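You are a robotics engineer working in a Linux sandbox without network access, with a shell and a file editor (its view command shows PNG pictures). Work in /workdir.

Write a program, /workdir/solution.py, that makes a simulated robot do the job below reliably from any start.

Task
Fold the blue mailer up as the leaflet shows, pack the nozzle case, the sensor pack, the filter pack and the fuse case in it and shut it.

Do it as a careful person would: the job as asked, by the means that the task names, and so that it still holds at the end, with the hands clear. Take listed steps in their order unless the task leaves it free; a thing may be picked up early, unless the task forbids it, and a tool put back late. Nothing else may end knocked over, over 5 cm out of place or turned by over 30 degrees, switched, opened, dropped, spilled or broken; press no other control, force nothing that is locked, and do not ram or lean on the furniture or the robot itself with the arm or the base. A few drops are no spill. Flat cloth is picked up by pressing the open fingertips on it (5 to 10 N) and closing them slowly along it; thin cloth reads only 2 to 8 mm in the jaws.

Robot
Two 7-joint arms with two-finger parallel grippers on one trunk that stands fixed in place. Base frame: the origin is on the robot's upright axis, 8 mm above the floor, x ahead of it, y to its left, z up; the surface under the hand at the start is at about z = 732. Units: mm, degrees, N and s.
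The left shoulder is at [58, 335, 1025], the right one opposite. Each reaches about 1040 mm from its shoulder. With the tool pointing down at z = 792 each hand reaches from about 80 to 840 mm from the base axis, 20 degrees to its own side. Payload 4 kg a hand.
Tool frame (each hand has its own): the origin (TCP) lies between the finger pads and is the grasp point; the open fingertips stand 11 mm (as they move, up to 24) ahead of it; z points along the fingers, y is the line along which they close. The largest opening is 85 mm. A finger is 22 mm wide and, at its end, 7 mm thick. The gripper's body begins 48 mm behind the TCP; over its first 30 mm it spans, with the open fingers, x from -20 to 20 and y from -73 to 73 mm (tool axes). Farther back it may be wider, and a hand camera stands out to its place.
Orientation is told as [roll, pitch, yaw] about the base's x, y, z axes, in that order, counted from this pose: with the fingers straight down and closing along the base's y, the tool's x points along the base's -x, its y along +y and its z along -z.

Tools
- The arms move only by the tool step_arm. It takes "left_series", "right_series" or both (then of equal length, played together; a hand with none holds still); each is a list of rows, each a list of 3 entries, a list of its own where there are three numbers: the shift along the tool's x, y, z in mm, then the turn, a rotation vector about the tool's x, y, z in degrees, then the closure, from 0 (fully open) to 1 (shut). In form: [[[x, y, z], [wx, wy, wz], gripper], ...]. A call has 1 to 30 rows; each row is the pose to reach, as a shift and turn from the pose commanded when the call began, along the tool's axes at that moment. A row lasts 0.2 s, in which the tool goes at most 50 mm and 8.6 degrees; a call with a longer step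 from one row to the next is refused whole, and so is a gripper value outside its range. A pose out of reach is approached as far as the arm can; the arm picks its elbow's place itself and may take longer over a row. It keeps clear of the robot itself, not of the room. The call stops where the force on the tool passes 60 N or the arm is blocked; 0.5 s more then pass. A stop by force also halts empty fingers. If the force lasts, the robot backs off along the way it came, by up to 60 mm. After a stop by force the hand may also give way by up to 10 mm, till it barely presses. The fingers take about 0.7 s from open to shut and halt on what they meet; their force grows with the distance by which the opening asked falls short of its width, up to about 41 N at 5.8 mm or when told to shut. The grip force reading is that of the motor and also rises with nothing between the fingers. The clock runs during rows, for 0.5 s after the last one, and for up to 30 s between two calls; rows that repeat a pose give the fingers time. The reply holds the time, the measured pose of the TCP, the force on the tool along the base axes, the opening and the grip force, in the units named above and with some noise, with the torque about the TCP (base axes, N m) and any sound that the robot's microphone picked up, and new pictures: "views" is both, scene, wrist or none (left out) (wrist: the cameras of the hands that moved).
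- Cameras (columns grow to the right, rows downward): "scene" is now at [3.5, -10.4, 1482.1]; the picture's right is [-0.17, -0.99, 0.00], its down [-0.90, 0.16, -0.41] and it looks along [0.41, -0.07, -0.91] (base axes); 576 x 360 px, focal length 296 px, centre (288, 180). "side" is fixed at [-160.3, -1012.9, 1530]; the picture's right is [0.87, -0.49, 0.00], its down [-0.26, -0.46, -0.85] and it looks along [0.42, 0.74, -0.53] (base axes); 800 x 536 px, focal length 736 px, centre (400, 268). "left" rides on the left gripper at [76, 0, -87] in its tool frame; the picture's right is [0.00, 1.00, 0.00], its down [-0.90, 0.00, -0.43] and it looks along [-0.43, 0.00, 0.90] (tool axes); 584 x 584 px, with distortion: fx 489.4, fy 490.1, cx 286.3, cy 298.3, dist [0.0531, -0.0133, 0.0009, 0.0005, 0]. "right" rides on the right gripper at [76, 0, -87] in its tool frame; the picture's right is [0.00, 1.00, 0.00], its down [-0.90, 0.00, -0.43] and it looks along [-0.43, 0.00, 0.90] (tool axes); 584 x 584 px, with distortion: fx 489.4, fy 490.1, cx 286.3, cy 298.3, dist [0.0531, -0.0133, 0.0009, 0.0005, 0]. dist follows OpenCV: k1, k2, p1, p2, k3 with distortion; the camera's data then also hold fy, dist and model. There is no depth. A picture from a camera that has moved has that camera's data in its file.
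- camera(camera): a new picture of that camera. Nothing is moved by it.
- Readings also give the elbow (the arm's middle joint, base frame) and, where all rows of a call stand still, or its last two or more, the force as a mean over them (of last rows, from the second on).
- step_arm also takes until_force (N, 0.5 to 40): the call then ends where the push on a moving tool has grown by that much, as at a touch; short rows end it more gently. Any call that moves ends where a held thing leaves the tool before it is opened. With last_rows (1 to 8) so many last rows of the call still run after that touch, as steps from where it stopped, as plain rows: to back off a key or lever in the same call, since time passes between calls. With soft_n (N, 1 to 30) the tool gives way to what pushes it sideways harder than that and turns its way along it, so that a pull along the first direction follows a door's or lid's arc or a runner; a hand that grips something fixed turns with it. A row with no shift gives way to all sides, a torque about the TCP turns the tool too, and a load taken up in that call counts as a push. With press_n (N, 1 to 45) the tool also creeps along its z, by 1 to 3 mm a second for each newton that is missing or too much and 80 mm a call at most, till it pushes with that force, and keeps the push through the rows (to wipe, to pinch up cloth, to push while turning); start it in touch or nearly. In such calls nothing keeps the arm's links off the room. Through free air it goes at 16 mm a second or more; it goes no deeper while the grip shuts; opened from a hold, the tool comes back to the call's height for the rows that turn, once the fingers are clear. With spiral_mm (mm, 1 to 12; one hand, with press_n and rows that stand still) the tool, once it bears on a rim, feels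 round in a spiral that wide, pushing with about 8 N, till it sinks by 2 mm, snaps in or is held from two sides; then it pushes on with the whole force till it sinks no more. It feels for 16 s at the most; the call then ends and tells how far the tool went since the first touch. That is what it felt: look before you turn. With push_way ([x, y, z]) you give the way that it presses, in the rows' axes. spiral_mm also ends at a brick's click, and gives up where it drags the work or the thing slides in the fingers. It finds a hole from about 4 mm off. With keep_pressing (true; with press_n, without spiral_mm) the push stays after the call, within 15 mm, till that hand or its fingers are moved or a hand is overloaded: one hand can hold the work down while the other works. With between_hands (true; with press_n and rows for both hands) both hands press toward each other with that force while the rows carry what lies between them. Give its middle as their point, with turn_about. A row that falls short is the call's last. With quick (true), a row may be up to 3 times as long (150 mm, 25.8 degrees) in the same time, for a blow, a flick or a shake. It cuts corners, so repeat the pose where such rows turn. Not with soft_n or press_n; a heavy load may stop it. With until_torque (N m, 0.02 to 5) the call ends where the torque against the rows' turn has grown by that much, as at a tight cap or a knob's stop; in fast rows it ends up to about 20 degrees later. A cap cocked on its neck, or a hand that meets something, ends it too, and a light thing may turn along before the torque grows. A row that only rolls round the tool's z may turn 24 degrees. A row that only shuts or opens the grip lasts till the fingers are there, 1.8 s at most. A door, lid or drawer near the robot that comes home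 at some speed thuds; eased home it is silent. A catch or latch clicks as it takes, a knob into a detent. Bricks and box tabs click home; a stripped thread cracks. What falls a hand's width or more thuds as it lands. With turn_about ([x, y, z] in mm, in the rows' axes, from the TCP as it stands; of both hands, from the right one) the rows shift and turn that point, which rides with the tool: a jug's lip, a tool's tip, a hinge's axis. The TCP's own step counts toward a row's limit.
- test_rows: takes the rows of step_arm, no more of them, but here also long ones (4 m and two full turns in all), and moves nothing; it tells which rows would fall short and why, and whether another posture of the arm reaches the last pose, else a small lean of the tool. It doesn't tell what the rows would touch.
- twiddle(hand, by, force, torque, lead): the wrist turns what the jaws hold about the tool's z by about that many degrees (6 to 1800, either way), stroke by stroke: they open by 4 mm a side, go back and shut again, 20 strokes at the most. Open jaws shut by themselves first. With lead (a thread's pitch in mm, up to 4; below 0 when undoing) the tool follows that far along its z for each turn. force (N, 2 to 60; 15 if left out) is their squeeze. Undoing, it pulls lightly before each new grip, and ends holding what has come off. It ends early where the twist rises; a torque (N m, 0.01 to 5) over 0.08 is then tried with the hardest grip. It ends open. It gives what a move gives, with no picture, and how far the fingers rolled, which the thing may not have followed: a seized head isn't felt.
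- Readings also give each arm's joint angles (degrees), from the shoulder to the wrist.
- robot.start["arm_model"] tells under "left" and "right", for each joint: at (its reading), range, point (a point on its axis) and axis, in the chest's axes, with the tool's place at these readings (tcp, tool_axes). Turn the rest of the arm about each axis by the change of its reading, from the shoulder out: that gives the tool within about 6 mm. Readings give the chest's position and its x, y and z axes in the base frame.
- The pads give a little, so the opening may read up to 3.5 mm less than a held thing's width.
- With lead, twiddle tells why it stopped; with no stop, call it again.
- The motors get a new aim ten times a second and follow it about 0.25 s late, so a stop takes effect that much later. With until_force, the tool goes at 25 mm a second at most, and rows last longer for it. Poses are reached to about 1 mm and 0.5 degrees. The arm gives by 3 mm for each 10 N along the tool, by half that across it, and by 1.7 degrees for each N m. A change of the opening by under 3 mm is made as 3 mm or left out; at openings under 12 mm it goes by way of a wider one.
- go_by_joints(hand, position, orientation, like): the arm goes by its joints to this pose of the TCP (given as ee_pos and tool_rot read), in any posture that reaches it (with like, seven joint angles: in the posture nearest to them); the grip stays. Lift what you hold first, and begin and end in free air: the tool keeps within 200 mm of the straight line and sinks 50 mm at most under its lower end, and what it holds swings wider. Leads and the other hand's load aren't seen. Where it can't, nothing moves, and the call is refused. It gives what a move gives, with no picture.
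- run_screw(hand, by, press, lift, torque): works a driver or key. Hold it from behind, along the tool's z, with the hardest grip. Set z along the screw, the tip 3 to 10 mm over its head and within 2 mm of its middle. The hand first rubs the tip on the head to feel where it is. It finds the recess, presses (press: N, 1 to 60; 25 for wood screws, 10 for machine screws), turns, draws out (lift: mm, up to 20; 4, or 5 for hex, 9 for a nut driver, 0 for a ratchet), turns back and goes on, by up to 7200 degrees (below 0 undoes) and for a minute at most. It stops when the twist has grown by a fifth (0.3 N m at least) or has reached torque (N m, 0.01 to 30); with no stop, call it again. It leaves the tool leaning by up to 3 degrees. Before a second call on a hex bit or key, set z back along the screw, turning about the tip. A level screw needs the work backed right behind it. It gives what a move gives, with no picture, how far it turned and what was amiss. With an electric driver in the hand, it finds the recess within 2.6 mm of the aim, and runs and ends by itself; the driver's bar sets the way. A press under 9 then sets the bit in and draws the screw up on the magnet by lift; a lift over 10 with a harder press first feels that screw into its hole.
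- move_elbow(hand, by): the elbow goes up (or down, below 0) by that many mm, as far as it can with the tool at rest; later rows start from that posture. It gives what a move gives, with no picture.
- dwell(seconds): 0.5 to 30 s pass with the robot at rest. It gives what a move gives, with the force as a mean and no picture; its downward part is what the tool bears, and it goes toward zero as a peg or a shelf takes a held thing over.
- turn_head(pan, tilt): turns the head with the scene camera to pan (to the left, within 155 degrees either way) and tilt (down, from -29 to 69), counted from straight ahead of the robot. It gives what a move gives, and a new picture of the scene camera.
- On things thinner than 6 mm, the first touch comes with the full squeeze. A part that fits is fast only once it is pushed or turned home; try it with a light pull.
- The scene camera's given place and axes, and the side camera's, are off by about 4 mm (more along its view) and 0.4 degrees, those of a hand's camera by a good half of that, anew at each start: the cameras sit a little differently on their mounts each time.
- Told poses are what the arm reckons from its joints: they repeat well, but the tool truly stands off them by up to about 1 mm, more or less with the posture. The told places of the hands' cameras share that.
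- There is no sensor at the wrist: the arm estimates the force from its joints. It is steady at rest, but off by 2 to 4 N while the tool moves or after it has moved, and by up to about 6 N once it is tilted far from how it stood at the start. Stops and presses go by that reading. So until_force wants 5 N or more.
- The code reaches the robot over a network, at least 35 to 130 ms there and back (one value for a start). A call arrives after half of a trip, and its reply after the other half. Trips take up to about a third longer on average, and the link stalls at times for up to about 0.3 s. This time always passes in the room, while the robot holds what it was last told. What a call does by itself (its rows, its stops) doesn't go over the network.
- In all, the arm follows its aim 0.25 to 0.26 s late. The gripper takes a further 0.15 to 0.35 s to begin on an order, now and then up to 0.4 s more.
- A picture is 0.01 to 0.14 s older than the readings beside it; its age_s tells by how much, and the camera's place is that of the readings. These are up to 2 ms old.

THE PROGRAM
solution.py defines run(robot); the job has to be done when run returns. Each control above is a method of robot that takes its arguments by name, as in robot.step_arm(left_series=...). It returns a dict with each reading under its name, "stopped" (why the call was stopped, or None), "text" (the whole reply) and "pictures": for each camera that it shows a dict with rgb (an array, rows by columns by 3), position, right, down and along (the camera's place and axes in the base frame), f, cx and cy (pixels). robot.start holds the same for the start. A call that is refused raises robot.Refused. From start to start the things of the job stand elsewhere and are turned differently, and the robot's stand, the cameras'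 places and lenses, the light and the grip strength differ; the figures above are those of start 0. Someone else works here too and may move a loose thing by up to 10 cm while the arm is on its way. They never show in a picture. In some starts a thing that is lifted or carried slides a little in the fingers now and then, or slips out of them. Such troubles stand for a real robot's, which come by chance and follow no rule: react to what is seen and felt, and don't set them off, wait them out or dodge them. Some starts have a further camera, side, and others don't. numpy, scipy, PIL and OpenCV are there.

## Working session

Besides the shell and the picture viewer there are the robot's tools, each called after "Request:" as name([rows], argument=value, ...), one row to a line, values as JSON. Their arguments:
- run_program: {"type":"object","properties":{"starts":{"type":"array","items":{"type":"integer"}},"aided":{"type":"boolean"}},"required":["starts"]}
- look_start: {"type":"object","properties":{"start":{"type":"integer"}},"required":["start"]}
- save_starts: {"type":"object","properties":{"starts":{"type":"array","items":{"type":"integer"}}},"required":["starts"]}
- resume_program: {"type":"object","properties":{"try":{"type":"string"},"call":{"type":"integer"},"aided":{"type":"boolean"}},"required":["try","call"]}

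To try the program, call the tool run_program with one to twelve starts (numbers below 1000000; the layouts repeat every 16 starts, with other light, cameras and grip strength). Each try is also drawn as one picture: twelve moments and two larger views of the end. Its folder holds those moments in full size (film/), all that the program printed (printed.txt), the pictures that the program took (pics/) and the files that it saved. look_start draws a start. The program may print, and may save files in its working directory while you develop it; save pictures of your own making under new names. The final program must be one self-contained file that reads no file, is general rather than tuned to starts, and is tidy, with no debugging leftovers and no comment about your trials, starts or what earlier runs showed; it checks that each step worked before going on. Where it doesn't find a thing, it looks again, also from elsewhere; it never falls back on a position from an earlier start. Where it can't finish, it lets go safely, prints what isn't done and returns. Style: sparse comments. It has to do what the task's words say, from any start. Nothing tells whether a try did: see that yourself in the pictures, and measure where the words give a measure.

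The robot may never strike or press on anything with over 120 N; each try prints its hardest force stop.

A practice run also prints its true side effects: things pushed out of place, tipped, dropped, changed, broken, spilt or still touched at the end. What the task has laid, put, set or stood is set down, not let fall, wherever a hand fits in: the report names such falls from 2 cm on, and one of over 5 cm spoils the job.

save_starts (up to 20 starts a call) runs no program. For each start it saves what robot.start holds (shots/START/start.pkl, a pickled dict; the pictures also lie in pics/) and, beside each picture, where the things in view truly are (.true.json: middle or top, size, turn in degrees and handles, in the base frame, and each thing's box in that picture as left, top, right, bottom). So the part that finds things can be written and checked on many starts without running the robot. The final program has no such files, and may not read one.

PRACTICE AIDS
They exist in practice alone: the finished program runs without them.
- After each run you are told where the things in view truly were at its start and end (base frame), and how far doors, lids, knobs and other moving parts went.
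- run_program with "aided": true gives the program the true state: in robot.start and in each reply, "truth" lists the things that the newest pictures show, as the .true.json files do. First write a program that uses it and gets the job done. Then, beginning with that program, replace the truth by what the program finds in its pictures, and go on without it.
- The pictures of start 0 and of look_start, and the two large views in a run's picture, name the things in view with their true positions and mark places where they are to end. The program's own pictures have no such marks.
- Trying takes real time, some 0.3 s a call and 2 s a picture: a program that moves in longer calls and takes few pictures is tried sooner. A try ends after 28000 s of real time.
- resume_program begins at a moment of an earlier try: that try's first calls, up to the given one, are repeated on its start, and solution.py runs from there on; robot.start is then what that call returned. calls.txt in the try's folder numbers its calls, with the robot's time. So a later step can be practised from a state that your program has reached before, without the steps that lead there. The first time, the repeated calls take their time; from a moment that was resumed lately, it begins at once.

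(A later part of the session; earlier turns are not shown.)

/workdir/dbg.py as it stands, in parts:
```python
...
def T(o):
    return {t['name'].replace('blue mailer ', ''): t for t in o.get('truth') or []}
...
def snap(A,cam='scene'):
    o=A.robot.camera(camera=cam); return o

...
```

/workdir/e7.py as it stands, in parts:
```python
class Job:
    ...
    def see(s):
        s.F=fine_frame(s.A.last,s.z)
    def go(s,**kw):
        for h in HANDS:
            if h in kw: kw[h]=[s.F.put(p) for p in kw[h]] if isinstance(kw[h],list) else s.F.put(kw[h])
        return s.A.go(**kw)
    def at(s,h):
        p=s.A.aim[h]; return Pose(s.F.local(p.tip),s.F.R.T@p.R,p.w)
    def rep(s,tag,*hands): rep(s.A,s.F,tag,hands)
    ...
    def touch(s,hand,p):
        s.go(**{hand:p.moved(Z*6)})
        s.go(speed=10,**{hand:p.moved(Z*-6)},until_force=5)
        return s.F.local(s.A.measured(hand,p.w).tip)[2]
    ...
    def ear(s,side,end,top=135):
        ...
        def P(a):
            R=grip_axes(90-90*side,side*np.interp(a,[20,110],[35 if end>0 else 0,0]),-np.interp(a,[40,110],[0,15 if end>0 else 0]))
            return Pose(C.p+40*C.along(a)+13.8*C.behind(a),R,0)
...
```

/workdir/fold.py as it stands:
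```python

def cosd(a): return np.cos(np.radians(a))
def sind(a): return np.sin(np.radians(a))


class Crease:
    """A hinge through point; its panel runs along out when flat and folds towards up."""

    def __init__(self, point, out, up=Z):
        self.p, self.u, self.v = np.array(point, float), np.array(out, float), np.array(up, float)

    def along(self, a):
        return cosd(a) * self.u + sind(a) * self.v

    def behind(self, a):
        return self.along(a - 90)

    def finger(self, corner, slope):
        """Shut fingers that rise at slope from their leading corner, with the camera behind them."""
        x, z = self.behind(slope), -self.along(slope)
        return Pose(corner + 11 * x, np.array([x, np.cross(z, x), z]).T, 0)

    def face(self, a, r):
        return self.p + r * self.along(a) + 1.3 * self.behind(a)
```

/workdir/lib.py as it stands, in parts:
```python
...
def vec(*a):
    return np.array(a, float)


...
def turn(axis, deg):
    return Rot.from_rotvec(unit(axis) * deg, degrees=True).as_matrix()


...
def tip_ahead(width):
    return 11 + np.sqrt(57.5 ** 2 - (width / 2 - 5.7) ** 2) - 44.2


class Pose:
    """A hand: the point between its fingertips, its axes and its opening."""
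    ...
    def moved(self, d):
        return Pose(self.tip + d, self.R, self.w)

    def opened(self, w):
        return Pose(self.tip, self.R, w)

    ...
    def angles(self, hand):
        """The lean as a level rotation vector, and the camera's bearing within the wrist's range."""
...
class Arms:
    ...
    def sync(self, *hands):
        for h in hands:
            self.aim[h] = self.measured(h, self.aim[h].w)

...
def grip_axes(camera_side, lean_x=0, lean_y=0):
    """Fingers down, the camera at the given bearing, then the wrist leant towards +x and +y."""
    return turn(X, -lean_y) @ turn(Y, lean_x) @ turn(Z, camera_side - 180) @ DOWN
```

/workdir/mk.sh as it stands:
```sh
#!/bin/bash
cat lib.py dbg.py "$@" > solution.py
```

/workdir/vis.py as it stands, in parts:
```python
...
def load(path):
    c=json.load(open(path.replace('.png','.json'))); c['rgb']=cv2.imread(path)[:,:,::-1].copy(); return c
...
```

```bash
cd /workdir
cat > e8.py <<'EOF'
def jaws(side,pad,lean,w,fwd=0):
    """pad: (u,z) of the inner finger's pad corner"""
    e=vec(side*cosd(lean),0,-sind(lean))
    R=turn(Y,side*lean)@grip_axes(90,0,-fwd)
    return Pose(vec(side*pad[0],0,pad[1]+11*sind(fwd))+e*w/2,R,w)
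def allang(s,*names):
    t=T(s.A.last); return [t.get(n,{}).get('now') for n in names]
class Job2(Job):
    def rp(s,tag,hand):
        rep(s.A,s.F,'%s %s'%(tag,allang(s,hand+' outer wall',hand+' wall top',hand+' inner wall')),[hand])
    def lift_side(s,side):
        hand='right' if side>0 else 'left'
        C=Crease([98*side,0,1.3],X*side)
        out=C.finger(vec(225*side,0,0),90)
        s.go(**{hand:out.moved(Z*60)})
        z0=s.touch(hand,out); C.p[2]+=z0
        E=lambda pre,z:C.finger(vec((217.5-pre)*side,0,z0+z),90)
        s.go(speed=60,**{hand:[E(*q) for q in [(0,0),(4,0),(7,0),(7,0),(7,0),(7,1),(7,2),(7,3.5),(7,6),(7,9),(7,14),(8,20),(10,30),(14,40),(21,50)]+[(21,50)]*6]}); s.rp('pried',hand)
        s.go(speed=150,**{hand:[E(5,40),E(-10,25),E(-10,3)]}); s.rp('rest',hand)
        def P(a):
            slope=np.interp(a,[8,25,50],[80,50,45])
            return C.finger(C.face(a,np.interp(a,[8,40,75],[117,114,112]))-np.interp(a,[8,25],[14,18])*C.along(slope),slope)
        s.go(speed=150,**{hand:[P(a) for a in range(8,49,5)]}); s.rp('48',hand)
        s.go(speed=150,**{hand:[P(a) for a in range(53,89,5)]}); s.rp('88',hand)
        H=Crease([96*side,0,59],X*side)
        Q=lambda a:H.finger(H.face(a,45),np.interp(a,[100,165],[45,90]))
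        s.go(speed=100,**{hand:[Q(a) for a in range(105,136,10)]}); s.rp('135',hand)
        s.go(speed=100,**{hand:[Q(a) for a in range(145,166,10)]}); s.rp('165',hand)
    def roll(s,side):
        hand='right' if side>0 else 'left'
        def I(a,r=42,out=100,lean=0):
            c=np.array([np.interp(a,[165,270],[96,91.4]),np.interp(a,[165,270],[60,59])])+r*np.array([cosd(a),sind(a)])+1.3*np.array([sind(a),-cosd(a)])
            return jaws(side,c,lean,(out-c[0])/cosd(lean),10)
        s.go(speed=100,**{hand:jaws(side,(58,72),0,0,10)}); s.rp('turned',hand)
        s.go(speed=40,**{hand:[I(165,39,112)]*2}); s.rp('open',hand)
        s.go(speed=60,**{hand:[I(180,41,110,8),I(195,42,104,8),I(210,42,100,6)]}); s.rp('210',hand); snap(s.A,'left' if side>0 else 'right')
        s.go(speed=25,**{hand:[I(225,42,100,4),I(240,42,100,2)]}); s.rp('240',hand)
        s.go(speed=25,**{hand:[I(255,42,99.5)]}); s.rp('255',hand)
        s.go(speed=25,**{hand:[I(270,42,99.5)]}); s.rp('270',hand)
        s.go(speed=25,**{hand:[I(270,42,99.5).opened(5)]*3}); s.rp('pinch',hand)
        s.go(speed=100,**{hand:[I(270,42,99.5).opened(40)]*3+[I(270,42,99.5).opened(40).moved(Z*90)]}); s.rp('off',hand); snap(s.A,'left' if side>0 else 'right')
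EOF
cat > r.py <<'EOF'
def run(robot):
    J=Job2(robot); J.lift_side(1); J.roll(1)
EOF
./mk.sh fold.py e7.py e8.py r.py
```

```text
(no output)
```

Request:
resume_program(try="027_start10", call=50, aided=true)

```text
start 10: the program ran to its end; ended at 171 s after 19 calls; force stops 0; side effects: spares mailer is still touched; picture: runs/030_start10/film.png
truly, at the start (base frame, mm): blue mailer middle [538.0, 18.0, 741.0], turned -175.0 degrees; nozzle case middle [432.0, 307.0, 748.0], turned 39.0 degrees; blue mailer inside top [538.0, 14.0, 743.0], turned -175.0 degrees; sensor pack middle [598.0, 303.0, 748.0], turned -131.0 degrees; filter pack middle [379.0, -230.0, 748.0], turned 130.0 degrees; fuse case middle [552.0, -352.0, 748.0], turned 171.0 degrees; blue mailer front wall middle [531.0, 102.0, 741.0], turned to 0.0 degrees (shut 90.0, open 0.0); blue mailer right front ear middle [412.0, 92.0, 741.0], turned to -0.0 degrees (shut 90.0, open 0.0); blue mailer tuck flap middle [557.0, -229.0, 741.0], turned to -0.0 degrees (shut 90.0, open 0.0); blue mailer right lid wing middle [444.0, -159.0, 741.0], turned to 0.0 degrees (shut 90.0, open 0.0); blue mailer lid middle [551.0, -150.0, 741.0], turned to -0.0 degrees (shut 90.0, open 0.0); blue mailer left front ear middle [651.0, 111.0, 741.0], turned to -0.0 degrees (shut 90.0, open 0.0); blue mailer back wall middle [545.0, -67.0, 741.0], turned to -0.0 degrees (shut 90.0, open 0.0); blue mailer right outer wall middle [411.0, 8.0, 741.0], turned to -0.0 degrees (shut 90.0, open 0.0); blue mailer right back ear middle [425.0, -75.0, 741.0], turned to 0.0 degrees (shut 90.0, open 0.0); blue mailer left lid wing middle [659.0, -142.0, 741.0], turned to 0.0 degrees (shut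 90.0, open 0.0)
truly, at the end (base frame, mm): blue mailer middle [478.0, 15.0, 741.0], turned -90.0 degrees; nozzle case middle [432.0, 307.0, 748.0], turned 39.0 degrees; blue mailer inside top [482.0, 15.0, 743.0], turned -90.0 degrees; sensor pack middle [598.0, 303.0, 748.0], turned -131.0 degrees; filter pack middle [379.0, -230.0, 748.0], turned 130.0 degrees; fuse case middle [552.0, -352.0, 748.0], turned 171.0 degrees; blue mailer front wall middle [416.0, 15.0, 769.0], turned to 79.6 degrees (shut 90.0, open 0.0); blue mailer right inner wall middle [477.0, -95.0, 805.0], turned to 64.7 degrees (shut 90.0, open 0.0); blue mailer back wall middle [540.0, 15.0, 769.0], turned to 78.0 degrees (shut 90.0, open 0.0); blue mailer right wall top middle [477.0, -120.0, 789.0], turned to 37.7 degrees (shut 90.0, open 0.0); blue mailer left outer wall middle [478.0, 142.0, 742.0], turned to 0.6 degrees (shut 90.0, open 0.0); blue mailer right front ear middle [440.0, -85.0, 773.0], turned to 79.1 degrees (shut 90.0, open 0.0); blue mailer left front ear middle [414.0, 135.0, 768.0], turned to -7.4 degrees (shut 90.0, open 0.0); blue mailer right back ear middle [516.0, -85.0, 773.0], turned to 79.4 degrees (shut 90.0, open 0.0); blue mailer right outer wall middle [477.0, -102.0, 763.0], turned to 50.3 degrees (shut 90.0, open 0.0); blue mailer left back ear middle [542.0, 134.0, 768.0], turned to -3.5 degrees (shut 90.0, open 0.0)
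truly, parts that move: blue mailer front wall turns from 90 (shut) to 0 (open) degrees: 0 at the start, 0 to 80.3 on the way, 79.6 at the end; blue mailer right front ear turns from 90 (shut) to 0 (open) degrees: -0 at the start, -0 to 101 on the way, 79.1 at the end; blue mailer tuck flap turns from 90 (shut) to 0 (open) degrees: -0 at the start, -0 to -0 on the way, -0 at the end; blue mailer right lid wing turns from 90 (shut) to 0 (open) degrees: 0 at the start, 0 to 0 on the way, 0 at the end; blue mailer lid turns from 90 (shut) to 0 (open) degrees: -0 at the start, -27 to -0 on the way, -27 at the end; blue mailer left front ear turns from 90 (shut) to 0 (open) degrees: -0 at the start, -7.4 to -0 on the way, -7.4 at the end; blue mailer back wall turns from 90 (shut) to 0 (open) degrees: -0 at the start, -0 to 78.5 on the way, 78 at the end; blue mailer right outer wall turns from 90 (shut) to 0 (open) degrees: -0 at the start, -0 to 92.3 on the way, 50.3 at the end
pried [5.0, 27.5, 14.9] t=146 |r [209.8, -0.5, 49.7] w0.0 F[4.3, -1.5, 2.0]  bW=76 fW=80 LbE=-4 LfE=-7 RbE=79 RfE=79 RiW=15 RoW=5 RWT=28 M[478.0, 15.0, 741.0] y-90 t0
rest [0.0, 8.3, -1.2] t=147 |r [238.8, -1.3, 2.1] w0.0 F[0.4, -0.3, 0.6]  bW=76 fW=80 LbE=-4 LfE=-7 lid=-27 RiW=-1 RWT=8 M[478.0, 15.0, 741.0] y-90 t0
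48 [36.4, 21.6, 7.9] t=150 |r [171.2, -0.6, 64.0] w0.0 F[1.4, 1.2, -1.1]  bW=76 fW=80 LbE=-4 LfE=-7 RbE=79 RfE=79 RiW=8 RoW=36 RWT=22 M[478.0, 15.0, 741.0] y-90 t0
88 [85.0, 18.5, 6.0] t=152 |r [98.6, -1.1, 92.8] w0.0 F[0.3, 1.5, -0.5]  bW=75 fW=79 LbE=-4 LfE=-7 RbE=88 RfE=88 RiW=6 RoW=85 RWT=18 M[478.0, 15.0, 741.0] y-90 t0
135 [92.3, 31.1, 12.2] t=154 |r [75.6, -0.7, 88.7] w0.0 F[1.4, 0.6, 0.6]  bW=75 fW=79 LbE=-4 LfE=-7 RbE=98 RfE=101 RiW=12 RoW=92 RWT=31 M[478.0, 15.0, 741.0] y-90 t0
165 [91.6, 60.1, 13.9] t=155 |r [63.6, -0.5, 72.6] w0.0 F[0.6, 0.3, 1.2]  bW=75 fW=79 LbE=-4 LfE=-7 RbE=101 RfE=97 RiW=14 RoW=92 RWT=60 M[478.0, 15.0, 741.0] y-90 t0
turned [88.2, 67.5, 10.4] t=158 |r [58.0, -0.9, 74.0] w0.0 F[-1.0, 0.5, 1.2]  bW=75 fW=79 LbE=-4 LfE=-7 RbE=96 RfE=92 RiW=10 RoW=88 RWT=68 M[478.0, 15.0, 741.0] y-90 t0
open [83.9, 72.3, 11.3] t=160 |r [85.1, -1.2, 73.6] w53.0 F[-1.5, 0.3, 2.0]  bW=75 fW=79 LbE=-4 LfE=-7 RbE=88 RfE=88 RiW=11 RoW=84 RWT=72 M[478.0, 15.0, 741.0] y-90 t0
210 [89.8, 55.9, 65.8] t=162 |r [78.5, -0.6, 39.3] w43.7 F[0.2, 1.4, 2.3]  bW=76 fW=79 LbE=-4 LfE=-7 RbE=94 RfE=92 RiW=66 RoW=90 RWT=56 M[478.0, 15.0, 741.0] y-90 t0
240 [90.0, 46.7, 98.2] t=163 |r [84.9, -0.0, 30.7] w30.0 F[2.5, -1.1, 12.5]  bW=76 fW=79 LbE=-4 LfE=-7 RbE=92 RfE=92 RiW=98 RoW=90 RWT=47 M[478.0, 15.0, 741.0] y-90 t0
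255 [89.2, 43.9, 109.8] t=165 |r [88.1, 0.1, 28.2] w25.4 F[0.5, -2.1, 13.9]  bW=77 fW=79 LbE=-4 LfE=-7 RbE=89 RfE=89 RiW=110 RoW=89 RWT=44 M[478.0, 15.0, 741.0] y-90 t0
270 [89.5, 45.6, 114.0] t=167 |r [89.9, 0.1, 26.4] w21.4 F[-4.2, -3.0, 12.3]  bW=78 fW=79 LbE=-4 LfE=-7 RbE=89 RfE=89 RiW=114 RoW=90 RWT=46 M[478.0, 15.0, 741.0] y-90 t0
pinch [89.6, 49.1, 114.9] t=168 |r [90.9, 0.1, 25.1] w18.7 F[-2.7, -1.9, 10.2]  bW=78 fW=80 LbE=-4 LfE=-7 RbE=89 RfE=89 RiW=115 RoW=90 RWT=49 M[478.0, 15.0, 741.0] y-90 t0
off [50.3, 37.7, 64.7] t=171 |r [94.7, -0.8, 109.3] w39.8 F[-0.4, -0.1, 0.0]  bW=78 fW=80 LbE=-4 LfE=-7 RbE=79 RfE=79 RiW=65 RoW=50 RWT=38 M[478.0, 15.0, 741.0] y-90 t0
```

```bash
cd /workdir && ls runs/030_start10/pics runs/030_start10/film && python3 -c "
import cv2,glob,numpy as np
f=sorted(glob.glob('runs/030_start10/pics/*left.png'))[-2:]
cv2.imwrite('v/a.png',np.hstack([cv2.imread(x) for x in f]))"
```

```text
runs/030_start10/film:
00_132s.png
01_132s.png
02_141s.png
03_141s.png
04_150s.png
05_150s.png
06_158s.png
07_158s.png
08_167s.png
09_167s.png
10_171s.png
11_171s.png

runs/030_start10/pics:
088_left.json
088_left.png
095_left.json
095_left.png
```

View /workdir/v/a.png

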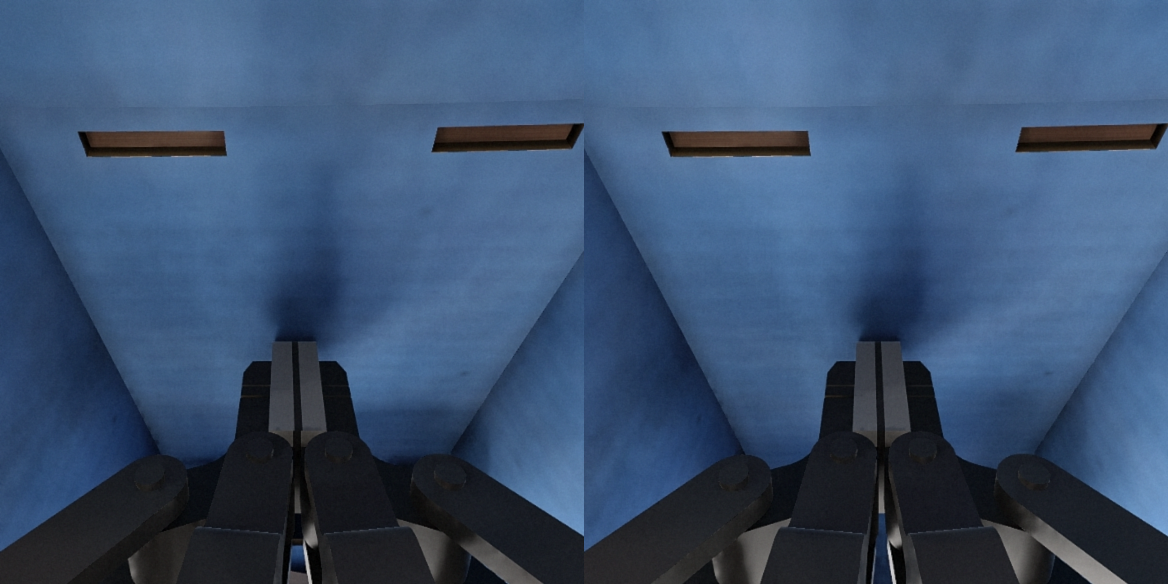

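```bash
cd /workdir && python3 -c "
import cv2,glob,numpy as np
f=['runs/030_start10/film/%s.png'%n for n in ('06_158s','08_167s','11_171s')]
im=[cv2.imread(x) for x in f]; print([i.shape for i in im])
cv2.imwrite('v/a.png',im[1])"
```

```text
[(400, 640, 3), (400, 640, 3), (400, 640, 3)]
```

View /workdir/v/a.png

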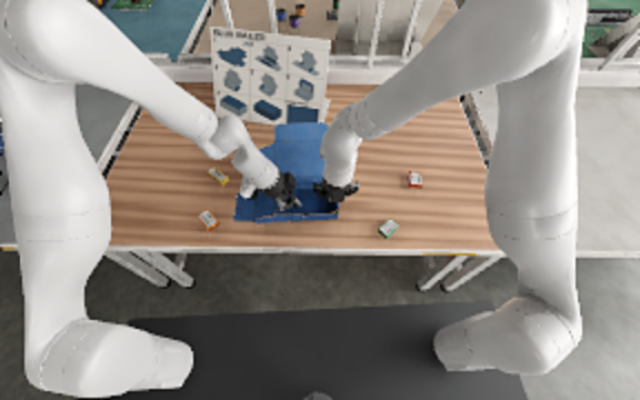

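```bash
cd /workdir
cat >> e8.py <<'EOF'
    def hold_ears(s,side):
        hand='right' if side>0 else 'left'
        p=Pose([97*side,0,14],grip_axes(-90),40)
        s.go(**{hand:[p.moved(Z*100),p]})
        q=Pose([95*side,0,14],p.R,0)
        s.go(**{hand:[q.opened(20),q.opened(10),q,q,q]}); s.rep('ears',hand)
        s.go(speed=25,**{hand:q.moved(-Z*8)}); s.rep('wipe',hand)
        s.go(**{hand:[q.moved(-Z*8)]*6},press_n=35,keep_pressing=True); s.A.sync(hand); s.rep('press',hand)
EOF
cat > r.py <<'EOF'
def run(robot):
    J=Job2(robot); J.hold_ears(1)
    J.go(left=J.at('left').moved(Z*100)); J.see(); J.rep('free','right')
    J.ear(-1,1,140); J.ear(-1,-1,140)
    J.lift_side(-1); J.roll(-1)
EOF
sed -i "s/; snap(s.A,'left' if side>0 else 'right')//" e8.py
./mk.sh fold.py e7.py e8.py r.py
```

```text
(no output)
```

Request:
resume_program(try="027_start10", call=50, aided=true)

```text
start 10: the program ran to its end; ended at 216 s after 31 calls; force stops 0; side effects: spares mailer is still touched; spares mailer right front ear is still touched; spares mailer right back ear is still touched; picture: runs/031_start10/film.png
truly, at the start (base frame, mm): blue mailer middle [538.0, 18.0, 741.0], turned -175.0 degrees; nozzle case middle [432.0, 307.0, 748.0], turned 39.0 degrees; blue mailer inside top [538.0, 14.0, 743.0], turned -175.0 degrees; sensor pack middle [598.0, 303.0, 748.0], turned -131.0 degrees; filter pack middle [379.0, -230.0, 748.0], turned 130.0 degrees; fuse case middle [552.0, -352.0, 748.0], turned 171.0 degrees; blue mailer front wall middle [531.0, 102.0, 741.0], turned to 0.0 degrees (shut 90.0, open 0.0); blue mailer right front ear middle [412.0, 92.0, 741.0], turned to -0.0 degrees (shut 90.0, open 0.0); blue mailer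 tuck flap middle [557.0, -229.0, 741.0], turned to -0.0 degrees (shut 90.0, open 0.0); blue mailer right lid wing middle [444.0, -159.0, 741.0], turned to 0.0 degrees (shut 90.0, open 0.0); blue mailer lid middle [551.0, -150.0, 741.0], turned to -0.0 degrees (shut 90.0, open 0.0); blue mailer left front ear middle [651.0, 111.0, 741.0], turned to -0.0 degrees (shut 90.0, open 0.0); blue mailer back wall middle [545.0, -67.0, 741.0], turned to -0.0 degrees (shut 90.0, open 0.0); blue mailer right outer wall middle [411.0, 8.0, 741.0], turned to -0.0 degrees (shut 90.0, open 0.0); blue mailer right back ear middle [425.0, -75.0, 741.0], turned to 0.0 degrees (shut 90.0, open 0.0); blue mailer left lid wing middle [659.0, -142.0, 741.0], turned to 0.0 degrees (shut 90.0, open 0.0)
truly, at the end (base frame, mm): blue mailer middle [477.0, 8.0, 741.0], turned -86.0 degrees; nozzle case middle [432.0, 307.0, 748.0], turned 39.0 degrees; blue mailer inside top [481.0, 8.0, 743.0], turned -86.0 degrees; sensor pack middle [598.0, 303.0, 748.0], turned -131.0 degrees; filter pack middle [379.0, -230.0, 748.0], turned 130.0 degrees; fuse case middle [552.0, -352.0, 748.0], turned 171.0 degrees; blue mailer right back ear middle [515.0, -83.0, 768.0], turned to 93.3 degrees (shut 90.0, open 0.0); blue mailer right front ear middle [453.0, -87.0, 768.0], turned to 94.5 degrees (shut 90.0, open 0.0); blue mailer right outer wall middle [486.0, -119.0, 742.0], turned to 0.3 degrees (shut 90.0, open 0.0); blue mailer left lid wing middle [535.0, 101.0, 857.0], turned to 85.9 degrees (shut 90.0, open 0.0); blue mailer right wall top middle [488.0, -150.0, 742.0], turned to 0.0 degrees (shut 90.0, open 0.0); blue mailer right inner wall middle [490.0, -182.0, 742.0], turned to -0.0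 degrees (shut 90.0, open 0.0); blue mailer left back ear middle [501.0, 106.0, 768.0], turned to 88.5 degrees (shut 90.0, open 0.0); blue mailer back wall middle [533.0, 12.0, 770.0], turned to 90.9 degrees (shut 90.0, open 0.0); blue mailer front wall middle [422.0, 4.0, 770.0], turned to 92.3 degrees (shut 90.0, open 0.0); blue mailer left front ear middle [439.0, 105.0, 768.0], turned to 79.5 degrees (shut 90.0, open 0.0)
truly, parts that move: blue mailer front wall turns from 90 (shut) to 0 (open) degrees: 0 at the start, 0 to 92.4 on the way, 92.3 at the end; blue mailer right front ear turns from 90 (shut) to 0 (open) degrees: -0 at the start, -0 to 94.5 on the way, 94.5 at the end; blue mailer tuck flap turns from 90 (shut) to 0 (open) degrees: -0 at the start, -0 to -0 on the way, -0 at the end; blue mailer right lid wing turns from 90 (shut) to 0 (open) degrees: 0 at the start, 0 to 0 on the way, 0 at the end; blue mailer lid turns from 90 (shut) to 0 (open) degrees: -0 at the start, -31 to -0 on the way, -30.9 at the end; blue mailer left front ear turns from 90 (shut) to 0 (open) degrees: -0 at the start, -7.9 to 136.7 on the way, 79.5 at the end; blue mailer back wall turns from 90 (shut) to 0 (open) degrees: -0 at the start, -0 to 91.2 on the way, 90.9 at the end; blue mailer right outer wall turns from 90 (shut) to 0 (open) degrees: -0 at the start, -0 to 0.3 on the way, 0.3 at the end
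d=-27 RbE=90 RfE=90 M[478.0, 15.0, 741.0] y-90 t0
left back ear t=165 |l [-82.7, 18.3, 2.7] w0.0 F[-7.9, -4.9, 13.0]  bW=91 LbE=157 LfE=-7 RbE=91 RfE=92 M[473.0, 10.0, 741.0] y-86 t0
off t=168  bW=91 fW=92 Llidwg=90 RbE=91 RfE=92 M[473.0, 11.0, 741.0] y-86 t0
left front ear t=180 |l [-80.1, -16.0, 2.0] w0.0 F[-6.4, 0.7, 8.5]  LbE=122 LfE=137 RbE=93 RfE=94 M[475.0, 5.0, 741.0] y-85 t0
off t=182  bW=91 fW=92 Llidwg=90 RbE=93 RfE=94 M[477.0, 7.0, 741.0] y-86 t0
pried [0.6, -0.5, -0.2] t=191 |l [-207.6, -0.5, 49.0] w0.0 F[1.2, 0.4, -1.4]  bW=91 fW=92 RbE=93 RfE=94 M[477.0, 8.0, 741.0] y-86 t0
rest [0.6, -0.5, -0.2] t=192 |l [-239.0, -0.9, 1.6] w0.0 F[0.4, -0.5, 0.4]  bW=91 fW=92 RbE=93 RfE=94 M[477.0, 8.0, 741.0] y-86 t0
48 [0.6, -0.5, -0.2] t=195 |l [-169.7, 0.2, 63.4] w0.0 F[1.0, -0.8, 1.4]  bW=91 fW=92 RbE=93 RfE=94 M[477.0, 8.0, 741.0] y-86 t0
88 [0.5, None, None] t=197 |l [-98.1, -0.5, 90.9] w0.0 F[1.6, 0.2, -0.3]  bW=91 LbE=89 LfE=80 Llidwg=90 RbE=93 RfE=94 M[477.0, 8.0, 741.0] y-86 t0
135 [None, None, None] t=199 |l [-75.0, -0.2, 87.7] w0.0 F[0.9, -0.7, -0.2]  bW=91 fW=92 LbE=89 LfE=80 Llidwg=90 RbE=93 RfE=94 M[477.0, 8.0, 741.0] y-86 t0
165 [None, None, None] t=201 |l [-63.8, -0.8, 71.1] w0.0 F[-0.3, 0.3, 0.7]  bW=91 LbE=89 LfE=80 Llidwg=124 lid=-31 RbE=93 RfE=94 M[477.0, 8.0, 741.0] y-86 t0
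turned [None, None, None] t=204 |l [-58.7, -0.8, 72.8] w0.0 F[0.5, -0.7, -0.6]  bW=91 LbE=89 LfE=80 Llidwg=90 lid=-31 RbE=93 RfE=94 M[477.0, 8.0, 741.0] y-86 t0
open [0.5, None, None] t=206 |l [-85.4, -1.0, 72.4] w53.4 F[1.4, -1.7, 0.3]  bW=91 LbE=89 LfE=80 Llidwg=90 RbE=93 RfE=94 M[477.0, 8.0, 741.0] y-86 t0
210 [0.5, -0.4, None] t=207 |l [-79.4, -0.3, 38.7] w43.7 F[0.3, -0.1, 0.6]  LbE=89 LfE=80 Llidwg=90 RbE=93 RfE=94 M[477.0, 8.0, 741.0] y-86 t0
240 [0.5, -0.4, None] t=208 |l [-84.1, 3.5, 30.5] w29.2 F[-0.4, 0.9, 10.1]  LbE=89 LfE=80 Llidwg=94 RbE=93 RfE=94 M[477.0, 8.0, 741.0] y-86 t0
255 [0.5, -0.4, None] t=210 |l [-87.8, 4.9, 29.3] w19.9 F[0.3, 0.7, 13.1]  LbE=89 LfE=80 Llidwg=94 RbE=93 RfE=94 M[477.0, 8.0, 741.0] y-86 t0
270 [0.5, -0.4, None] t=212 |l [-90.5, 5.3, 28.7] w10.1 F[3.8, 1.3, 13.7]  LbE=89 LfE=80 Llidwg=93 RbE=93 RfE=94 M[477.0, 8.0, 741.0] y-86 t0
pinch [0.5, -0.4, None] t=213 |l [-90.4, 5.4, 28.8] w5.1 F[2.5, 1.3, 14.2]  LbE=88 LfE=80 Llidwg=92 RbE=93 RfE=94 M[477.0, 8.0, 741.0] y-86 t0
off [None, None, None] t=216 |l [-95.0, -1.1, 108.1] w40.2 F[-0.0, -0.7, -1.2]  bW=91 fW=92 LbE=88 LfE=80 Llidwg=86 RbE=93 RfE=94 M[477.0, 8.0, 741.0] y-86 t0
```

```bash
cd /workdir && head -5 runs/031_start10/printed.txt | cut -c1-200 && head -62 runs/031_start10/calls.txt | tail -14 && python3 -c "
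import pickle
d=pickle.load(open('shots/0/start.pkl','rb')); print(list(d.keys())); print(d['pictures']['left'].keys())"
```

```text
ears t=148 |r [95.7, 0.7, 15.2] w3.1 F[0.8, -0.3, 1.3]  bW=76 fW=80 LbE=-4 LfE=-7 RbE=89 RfE=89 M[478.0, 15.0, 741.0] y-90 t0
wipe t=149 |r [94.7, 0.8, 12.0] w3.1 F[0.3, 0.1, 8.1]  bW=80 fW=84 LbE=-4 LfE=-7 RbE=91 RfE=91 M[478.0, 15.0, 741.0] y-90 t0
press t=151 |r [95.1, 1.0, 2.3] w3.1 F[5.2, -7.6, 35.0]  bW=91 fW=92 LbE=-4 LfE=-7 RbE=90 RfE=90 M[478.0, 15.0, 741.0] y-90 t0
free t=153 |r [95.1, 0.0, 2.3] w2.7 F[5.4, -8.3, 35.7]  bW=91 fW=92 LfE=-7 lid=-27 RbE=90 RfE=90 M[478.0, 15.0, 741.0] y-90 t0
left back ear t=165 |l [-82.7, 18.3, 2.7] w0.0 F[-7.9, -4.9, 13.0]  bW=91 LbE=157 LfE=-7 RbE=91 RfE=92 M[473.0, 10.0, 741.0] y-86 t0
49 132.4 s dwell
50 135.6 s step_arm
51 143.1 s step_arm
52 146.1 s step_arm
53 148.3 s step_arm
54 149.3 s step_arm
55 151.1 s step_arm
56 153.1 s step_arm
57 155.7 s step_arm
58 159.5 s step_arm
59 165.1 s dwell
60 167.9 s step_arm
61 170.1 s step_arm
62 173.9 s step_arm
['stopped', 'text', 'clock', 'left_ee_pos', 'left_tool_rot', 'left_wrist_force', 'left_ft_torque', 'left_grip_width', 'left_grasp_force', 'left_joint angles', 'left_elbow', 'right_ee_pos', 'right_tool_rot', 'right_wrist_force', 'right_ft_torque', 'right_grip_width', 'right_grasp_force', 'right_joint angles', 'right_elbow', 'chest position', 'chest axes', 'head pan, tilt', 'pictures', 'arm_model']
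dict_keys(['position', 'right', 'down', 'along', 'f', 'cx', 'cy', 'fy', 'dist', 'model', 'age_s', 'rgb'])
```

```bash
cd /workdir && cat > model.py <<'EOF'


def mirrored(points):
    return [(-x, y) for x, y in points[::-1]]


def both(points):
    return points + mirrored(points)


CARD = 2.6
# name: parent, a point on the crease, the way the panel runs from it, its outline on the flat blank
PANELS = {
    'base': (None, None, None, both([(98, -56.5), (98, 56.5)])),
    'front': ('base', (0, -56.5), -Y, both([(0, -102.5), (8, -105.5), (11, -113.5), (95, -113.5), (95, -56.5)])),
    'back': ('base', (0, 56.5), Y, both([(95, 56.5), (95, 113.5)])),
    'lid': ('back', (0, 113.5), Y, both([(87, 113.5), (87, 222.8)])),
    'flap': ('lid', (0, 222.8), Y, both([(83, 222.8), (83, 253.5), (77, 267.5), (63, 273.5)])),
}
for _name, _side in (('right', 1), ('left', -1)):
    for _part, _parent, _x, _outline in (
            ('outer', 'base', 98, [(98, -58.5), (155.6, -58.5), (155.6, 58.5), (98, 58.5)]),
            ('top', _name + ' outer', 155.6, [(155.6, -54.5), (162.2, -54.5), (162.2, 54.5), (155.6, 54.5)]),
            ('inner', _name + ' top', 162.2, [(162.2, -54.5), (217.5, -51), (217.5, 51), (162.2, 54.5)]),
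            ('front ear', 'front', 95, [(95, -111), (123, -110.5), (148, -95), (148, -59), (95, -59)]),
            ('back ear', 'back', 95, [(95, 59), (148, 59), (148, 95), (123, 110.5), (95, 111)]),
            ('wing', 'lid', 87, [(87, 116), (94, 117), (103, 121), (113, 129.5), (123, 143), (134.8, 163.5),
                                 (134.8, 200), (87, 216)])):
        PANELS[_name + ' ' + _part] = (_parent, (_x * _side, 0), X * _side, _outline if _side > 0 else mirrored(_outline))


def folded(name, points, angles):
    """Where points of a panel, given on the flat blank, lie with the creases at these angles."""
    points = np.array(points, float)
    while PANELS[name][0]:
        parent, crease, out, _ = PANELS[name]
        pivot = vec(*crease, CARD / 2)
        points = pivot + (points - pivot) @ turn(np.cross(out, Z), angles.get(name, 0)).T
        name = parent
    return points
EOF
cat > clash.py <<'EOF'
# dev: clearance between gripper poses and mailer panels
exec(open('lib.py').read()); exec(open('fold.py').read()); exec(open('model.py').read())
from matplotlib.path import Path as _P
def panel_pts(name,step=3):
    o=np.array(PANELS[name][3],float); lo,hi=o.min(0),o.max(0)
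    g=np.array([(x,y) for x in np.arange(lo[0],hi[0]+.1,step) for y in np.arange(lo[1],hi[1]+.1,step)])
    g=g[[cv2.pointPolygonTest(o.astype(np.float32),(float(x),float(y)),False)>=0 for x,y in g]]
    e=np.vstack([np.linspace(a,b,int(np.linalg.norm(b-a)/2)+2) for a,b in zip(o,np.roll(o,-1,0))])
    g=np.vstack([g,e]); return np.c_[g,np.full(len(g),1.3)]
PP={n:panel_pts(n) for n in PANELS}
def boxes(w):
    h=w/2; d=24-tip_ahead(w); k=60+13*w/85
    B={}
    for sg in (1,-1):
        for n,(x,y0,y1,s0,s1) in dict(pad=(11,h,h+6.5,0,37.5),fol=(7,h+3,h+12.5,6.5,44),el=(14,h+3,h+31,44,60),kn=(19,h*.6+8,(h+31+k)/2,60,75-d/2),kn2=(19,10,k,75-d/2,105-d)).items():
            B[n+'+-'[sg<0]]=([-x,min(sg*y0,sg*y1),s0],[x,max(sg*y0,sg*y1),s1])
    B['palm']=([-19,-30,73-d],[19,30,105-d]); B['body']=([-38,-38,100-d],[38,38,330]); B['box']=([-58,-18,103-d],[-37,18,143-d])
    B['cam']=([38,-18,103-d],[90,18,137-d]); B['vis']=([0,-50,150-d],[80,50,180-d])
    return B
def clear(p,ang,skip=(),extra=None):
    out=[]
    P={n:folded(n,PP[n],ang) for n in PANELS}
    g=np.array([(x,y,0) for x in range(-400,401,8) for y in range(-300,401,8)],float); P['table']=g
    if extra: P.update(extra)
    for n,pts in P.items():
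        if n in skip: continue
        q=(pts-p.tip)@p.R; q[:,2]*=-1
        best=(1e9,'')
        for b,(lo,hi) in boxes(p.w).items():
            d=np.maximum(np.array(lo)-q,q-np.array(hi)); dd=np.linalg.norm(np.maximum(d,0),axis=1)+np.minimum(d.max(1),0)
            best=min(best,(dd.min(),b))
        out.append((best[0],n,best[1]))
    return sorted(out)
def show(tag,p,ang,skip=(),lim=15,extra=None):
    print(tag,np.round(p.tip).tolist(),' '.join('%s/%s:%.0f'%(n,b,d) for d,n,b in clear(p,ang,skip,extra) if d<lim))
def hand_pts(p):
    out=[]
    for lo,hi in boxes(p.w).values():
        out.append(np.array([(x,y,-s) for x in np.linspace(lo[0],hi[0],5) for y in np.linspace(lo[1],hi[1],5) for s in np.linspace(lo[2],hi[2],9)]))
    return p.tip+np.vstack(out)@p.R.T
EOF
sed -i '/matplotlib/d' clash.py
cat > t.py <<'EOF'
exec(open('clash.py').read())
side,end=-1,1
for lean0 in (35,45):
  C=Crease([95*side,end*56.5,16],X*side,-Y*end)
  for a in (-25,0,20,45,70,90,110,140):
    R=grip_axes(90-90*side,side*np.interp(a,[20,110],[lean0,0]),-np.interp(a,[40,110],[0,15]))
    p=Pose(C.p+40*C.along(a)+13.8*C.behind(a),R,0)
    show(a,p,dict(front=91,back=91,lid=-27,**{'left back ear':max(a,0)}),('table','base','left outer'),30)
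EOF
python3 t.py
```

```text
-25 [-125.0, 86.0, 16.0] left wing/box:2 left back ear/el-:12
0 [-135.0, 70.0, 16.0] left back ear/fol-:2 left wing/box:12 left top/pad-:17 left inner/pad-:22
20 [-137.0, 56.0, 16.0] left back ear/fol-:2 left top/pad-:13 left inner/pad-:18 left wing/box:22
45 [-133.0, 38.0, 16.0] left back ear/pad-:3 left wing/body:14 left top/pad-:16 left inner/pad-:22
70 [-122.0, 24.0, 16.0] left wing/kn2+:0 left back ear/pad-:2 left top/pad-:26 back/el+:27
90 [-109.0, 16.0, 16.0] left back ear/pad+:3 left wing/kn2+:12 front/kn-:19 left front ear/kn-:19 lid/kn2+:19 back/el+:20
110 [-94.0, 14.0, 16.0] left back ear/pad+:1 front/kn-:11 left front ear/kn-:12 left wing/kn2+:23 lid/kn2+:23 back/el+:24
140 [-73.0, 20.0, 16.0] left back ear/fol+:1 front/kn2-:15 lid/kn2+:17 left wing/kn2+:17 left front ear/kn2-:17 back/el+:19
-25 [-125.0, 86.0, 16.0] left back ear/el-:11 left wing/box:22
0 [-135.0, 70.0, 16.0] left back ear/fol-:2 left top/pad-:17 left inner/pad-:21
20 [-137.0, 56.0, 16.0] left back ear/fol-:3 left top/pad-:12 left inner/pad-:17
45 [-133.0, 38.0, 16.0] left back ear/pad-:3 left top/pad-:16 left inner/pad-:21 left wing/body:23
70 [-122.0, 24.0, 16.0] left wing/kn2+:0 left back ear/pad-:2 left top/pad-:26
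90 [-109.0, 16.0, 16.0] left back ear/pad+:3 left wing/kn2+:12 left front ear/kn-:19 front/kn-:20 back/el+:21 lid/kn2+:22
110 [-94.0, 14.0, 16.0] left back ear/pad+:1 front/kn-:11 left front ear/kn-:12 left wing/kn2+:23 lid/kn2+:23 back/el+:24
140 [-73.0, 20.0, 16.0] left back ear/fol+:1 front/kn2-:15 lid/kn2+:17 left wing/kn2+:17 left front ear/kn2-:17 back/el+:19
```

```bash
cd /workdir && python3 - <<'EOF'
s=open('e7.py').read()
s=s.replace("side*np.interp(a,[20,110],[35 if end>0 else 0,0]),-np.interp(a,[40,110],[0,15 if end>0 else 0]))","side*np.interp(a,[60,120],[45 if end>0 else 0,0]),-np.interp(a,[20,80],[0,15 if end>0 else 0]))")
open('e7.py','w').write(s)
s=open('t.py').read()
s=s.replace("np.interp(a,[20,110],[lean0,0]),-np.interp(a,[40,110],[0,15])","np.interp(a,[60,120],[lean0,0]),-np.interp(a,[20,80],[0,15])").replace('(35,45)','(45,)')
open('t.py','w').write(s)
EOF
python3 t.py; cat > r.py <<'EOF'
def run(robot):
    J=Job2(robot)
    J.ear(-1,1,140); J.ear(-1,-1,140)
    J.lift_side(-1); J.roll(-1)
EOF
./mk.sh fold.py e7.py e8.py r.py
```

```text
-25 [-125.0, 86.0, 16.0] left back ear/el-:11 left wing/box:22
0 [-135.0, 70.0, 16.0] left back ear/fol-:2 left top/pad-:17 left inner/pad-:21
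20 [-137.0, 56.0, 16.0] left back ear/fol-:3 left top/pad-:12 left inner/pad-:17
45 [-133.0, 38.0, 16.0] left back ear/pad-:4 left top/pad-:15 left inner/pad-:20
70 [-122.0, 24.0, 16.0] left back ear/pad-:3 left wing/kn2+:21 left top/pad-:24 left front ear/kn-:28 left inner/pad-:29
90 [-109.0, 16.0, 16.0] left back ear/pad+:4 left front ear/kn-:14 left wing/kn2+:18 front/kn-:23 back/el+:29
110 [-94.0, 14.0, 16.0] left back ear/pad+:2 front/kn-:11 left front ear/kn-:12 left wing/kn2+:20 lid/kn2+:24 back/el+:24
140 [-73.0, 20.0, 16.0] left back ear/fol+:1 front/kn2-:15 lid/kn2+:17 left wing/kn2+:17 left front ear/kn2-:17 back/el+:19
```

Request:
resume_program(try="031_start10", call=56, aided=true)

```text
start 10: the program ran to its end; ended at 218 s after 25 calls; force stops 0; side effects: spares mailer is still touched; spares mailer right front ear is still touched; spares mailer right back ear is still touched; spares mailer right side is still touched; picture: runs/032_start10/film.png
truly, at the start (base frame, mm): blue mailer middle [538.0, 18.0, 741.0], turned -175.0 degrees; nozzle case middle [432.0, 307.0, 748.0], turned 39.0 degrees; blue mailer inside top [538.0, 14.0, 743.0], turned -175.0 degrees; sensor pack middle [598.0, 303.0, 748.0], turned -131.0 degrees; filter pack middle [379.0, -230.0, 748.0], turned 130.0 degrees; fuse case middle [552.0, -352.0, 748.0], turned 171.0 degrees; blue mailer front wall middle [531.0, 102.0, 741.0], turned to 0.0 degrees (shut 90.0, open 0.0); blue mailer right front ear middle [412.0, 92.0, 741.0], turned to -0.0 degrees (shut 90.0, open 0.0); blue mailer tuck flap middle [557.0, -229.0, 741.0], turned to -0.0 degrees (shut 90.0, open 0.0); blue mailer right lid wing middle [444.0, -159.0, 741.0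], turned to 0.0 degrees (shut 90.0, open 0.0); blue mailer lid middle [551.0, -150.0, 741.0], turned to -0.0 degrees (shut 90.0, open 0.0); blue mailer left front ear middle [651.0, 111.0, 741.0], turned to -0.0 degrees (shut 90.0, open 0.0); blue mailer back wall middle [545.0, -67.0, 741.0], turned to -0.0 degrees (shut 90.0, open 0.0); blue mailer right outer wall middle [411.0, 8.0, 741.0], turned to -0.0 degrees (shut 90.0, open 0.0); blue mailer right back ear middle [425.0, -75.0, 741.0], turned to 0.0 degrees (shut 90.0, open 0.0); blue mailer left lid wing middle [659.0, -142.0, 741.0], turned to 0.0 degrees (shut 90.0, open 0.0)
truly, at the end (base frame, mm): blue mailer middle [479.0, 16.0, 741.0], turned -90.0 degrees; nozzle case middle [432.0, 307.0, 748.0], turned 39.0 degrees; blue mailer inside top [483.0, 16.0, 743.0], turned -90.0 degrees; sensor pack middle [598.0, 303.0, 748.0], turned -131.0 degrees; filter pack middle [379.0, -230.0, 748.0], turned 130.0 degrees; fuse case middle [552.0, -352.0, 748.0], turned 171.0 degrees; blue mailer right back ear middle [510.0, -79.0, 768.0], turned to 90.4 degrees (shut 90.0, open 0.0); blue mailer right front ear middle [448.0, -79.0, 768.0], turned to 90.3 degrees (shut 90.0, open 0.0); blue mailer right outer wall middle [479.0, -111.0, 741.0], turned to 0.0 degrees (shut 90.0, open 0.0); blue mailer right wall top middle [479.0, -143.0, 741.0], turned to 0.0 degrees (shut 90.0, open 0.0); blue mailer left lid wing middle [560.0, 123.0, 849.0], turned to 0.0 degrees (shut 90.0, open 0.0); blue mailer right inner wall middle [479.0, -174.0, 741.0], turned to -0.0 degrees (shut 90.0, open 0.0); blue mailer left front ear middle [449.0, 114.0, 768.0], turned to 82.0 degrees (shut 90.0, open 0.0); blue mailer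 back wall middle [535.0, 16.0, 770.0], turned to 90.7 degrees (shut 90.0, open 0.0); blue mailer front wall middle [424.0, 16.0, 770.0], turned to 92.4 degrees (shut 90.0, open 0.0); blue mailer left back ear middle [514.0, 122.0, 768.0], turned to 62.6 degrees (shut 90.0, open 0.0)
truly, parts that move: blue mailer front wall turns from 90 (shut) to 0 (open) degrees: 0 at the start, 0 to 92.4 on the way, 92.4 at the end; blue mailer right front ear turns from 90 (shut) to 0 (open) degrees: -0 at the start, -0 to 90.7 on the way, 90.3 at the end; blue mailer tuck flap turns from 90 (shut) to 0 (open) degrees: -0 at the start, -0 to -0 on the way, -0 at the end; blue mailer right lid wing turns from 90 (shut) to 0 (open) degrees: 0 at the start, 0 to 0 on the way, 0 at the end; blue mailer lid turns from 90 (shut) to 0 (open) degrees: -0 at the start, -27 to -0 on the way, -27 at the end; blue mailer left front ear turns from 90 (shut) to 0 (open) degrees: -0 at the start, -7.4 to 140.9 on the way, 82 at the end; blue mailer back wall turns from 90 (shut) to 0 (open) degrees: -0 at the start, -0 to 91.2 on the way, 90.7 at the end; blue mailer right outer wall turns from 90 (shut) to 0 (open) degrees: -0 at the start, -0 to 0.9 on the way, 0 at the end
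left back ear t=166 |l [-76.4, 17.7, 16.6] w0.0 F[-0.6, -0.6, 0.0]  bW=91 LbE=134 LfE=-7 RbE=90 RfE=90 M[478.0, 15.0, 741.0] y-90 t0
off t=170  bW=91 fW=92 RbE=90 RfE=90 M[478.0, 15.0, 741.0] y-90 t0
left front ear t=183 |l [-76.3, -17.4, 16.2] w0.0 F[-0.9, -0.3, -1.3]  fW=92 LbE=78 LfE=141 RbE=90 RfE=90 M[478.0, 15.0, 741.0] y-90 t0
off t=185  bW=91 fW=92 LfE=94 RbE=90 RfE=90 M[478.0, 15.0, 741.0] y-90 t0
pried [4.8, 29.4, 15.1] t=194 |l [-209.5, 0.3, 49.5] w0.0 F[-3.4, -0.3, 2.3]  bW=91 fW=92 LiW=15 LoW=5 LWT=29 RbE=90 RfE=90 M[479.0, 15.0, 741.0] y-90 t0
rest [-0.0, 10.7, 1.8] t=196 |l [-239.1, -0.0, 1.9] w0.0 F[1.8, -0.7, 0.8]  bW=91 fW=92 LiW=2 LWT=11 RbE=90 RfE=90 M[479.0, 15.0, 741.0] y-90 t0
48 [12.6, 57.2, 13.3] t=199 |l [-171.0, 0.2, 64.4] w0.0 F[0.3, -1.2, -1.1]  LbE=79 LfE=87 LiW=13 LoW=13 LWT=57 RbE=90 RfE=90 RoW=1 M[479.0, 16.0, 743.0] y-90 t1
88 [-0.0, None, None] t=201 |l [-97.9, 0.0, 92.4] w0.0 F[0.4, -0.1, 0.1]  bW=91 LbE=78 LfE=82 RbE=90 RfE=90 M[479.0, 16.0, 741.0] y-90 t0
135 [None, None, None] t=202 |l [-75.8, 0.1, 87.8] w0.0 F[1.3, -0.9, 0.5]  bW=91 fW=92 LbE=78 LfE=82 RbE=90 RfE=90 M[479.0, 16.0, 741.0] y-90 t0
165 [None, None, None] t=204 |l [-64.1, -0.4, 71.9] w0.0 F[0.2, -0.5, 0.3]  fW=92 LbE=78 LfE=82 lid=-27 RbE=90 RfE=90 M[479.0, 16.0, 741.0] y-90 t0
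turned [None, None, None] t=207 |l [-58.6, 0.4, 73.8] w0.0 F[0.7, -0.7, -0.4]  fW=92 LbE=78 LfE=82 lid=-27 RbE=90 RfE=90 M[479.0, 16.0, 741.0] y-90 t0
open [-0.0, None, None] t=209 |l [-86.2, -0.3, 73.5] w53.4 F[1.2, -0.3, -0.5]  bW=91 LbE=78 LfE=82 RbE=90 RfE=90 M[479.0, 16.0, 741.0] y-90 t0
210 [0.0, 31.5, None] t=210 |l [-79.7, 2.3, 44.4] w44.9 F[-1.2, 1.0, 8.8]  LbE=78 LfE=85 LWT=32 RbE=90 RfE=90 M[479.0, 16.0, 741.0] y-90 t0
240 [0.0, 31.5, None] t=212 |l [-85.7, -0.6, 24.9] w31.6 F[-0.0, -1.5, -0.1]  fW=92 LbE=78 LfE=106 LWT=32 RbE=90 RfE=90 M[479.0, 16.0, 741.0] y-90 t0
255 [0.0, 31.5, 1.0] t=213 |l [-89.5, 0.4, 21.2] w19.5 F[-0.0, -0.9, 0.1]  LbE=74 LfE=93 LiW=1 LWT=32 RbE=90 RfE=90 M[479.0, 16.0, 741.0] y-90 t0
270 [0.0, 31.5, 1.0] t=214 |l [-94.7, 0.4, 19.0] w9.0 F[0.8, 0.2, -0.5]  LbE=74 LfE=92 LiW=1 LWT=32 RbE=90 RfE=90 M[479.0, 16.0, 741.0] y-90 t0
pinch [0.0, 31.5, 1.0] t=216 |l [-95.2, 0.1, 19.0] w3.9 F[-0.4, -0.8, -0.3]  LbE=73 LfE=90 LiW=1 LWT=32 RbE=90 RfE=90 M[479.0, 16.0, 741.0] y-90 t0
off [None, None, None] t=218 |l [-95.4, -0.2, 108.9] w40.2 F[0.1, -0.9, -0.6]  bW=91 fW=92 LbE=63 LfE=82 RbE=90 RfE=90 M[479.0, 16.0, 741.0] y-90 t0
```

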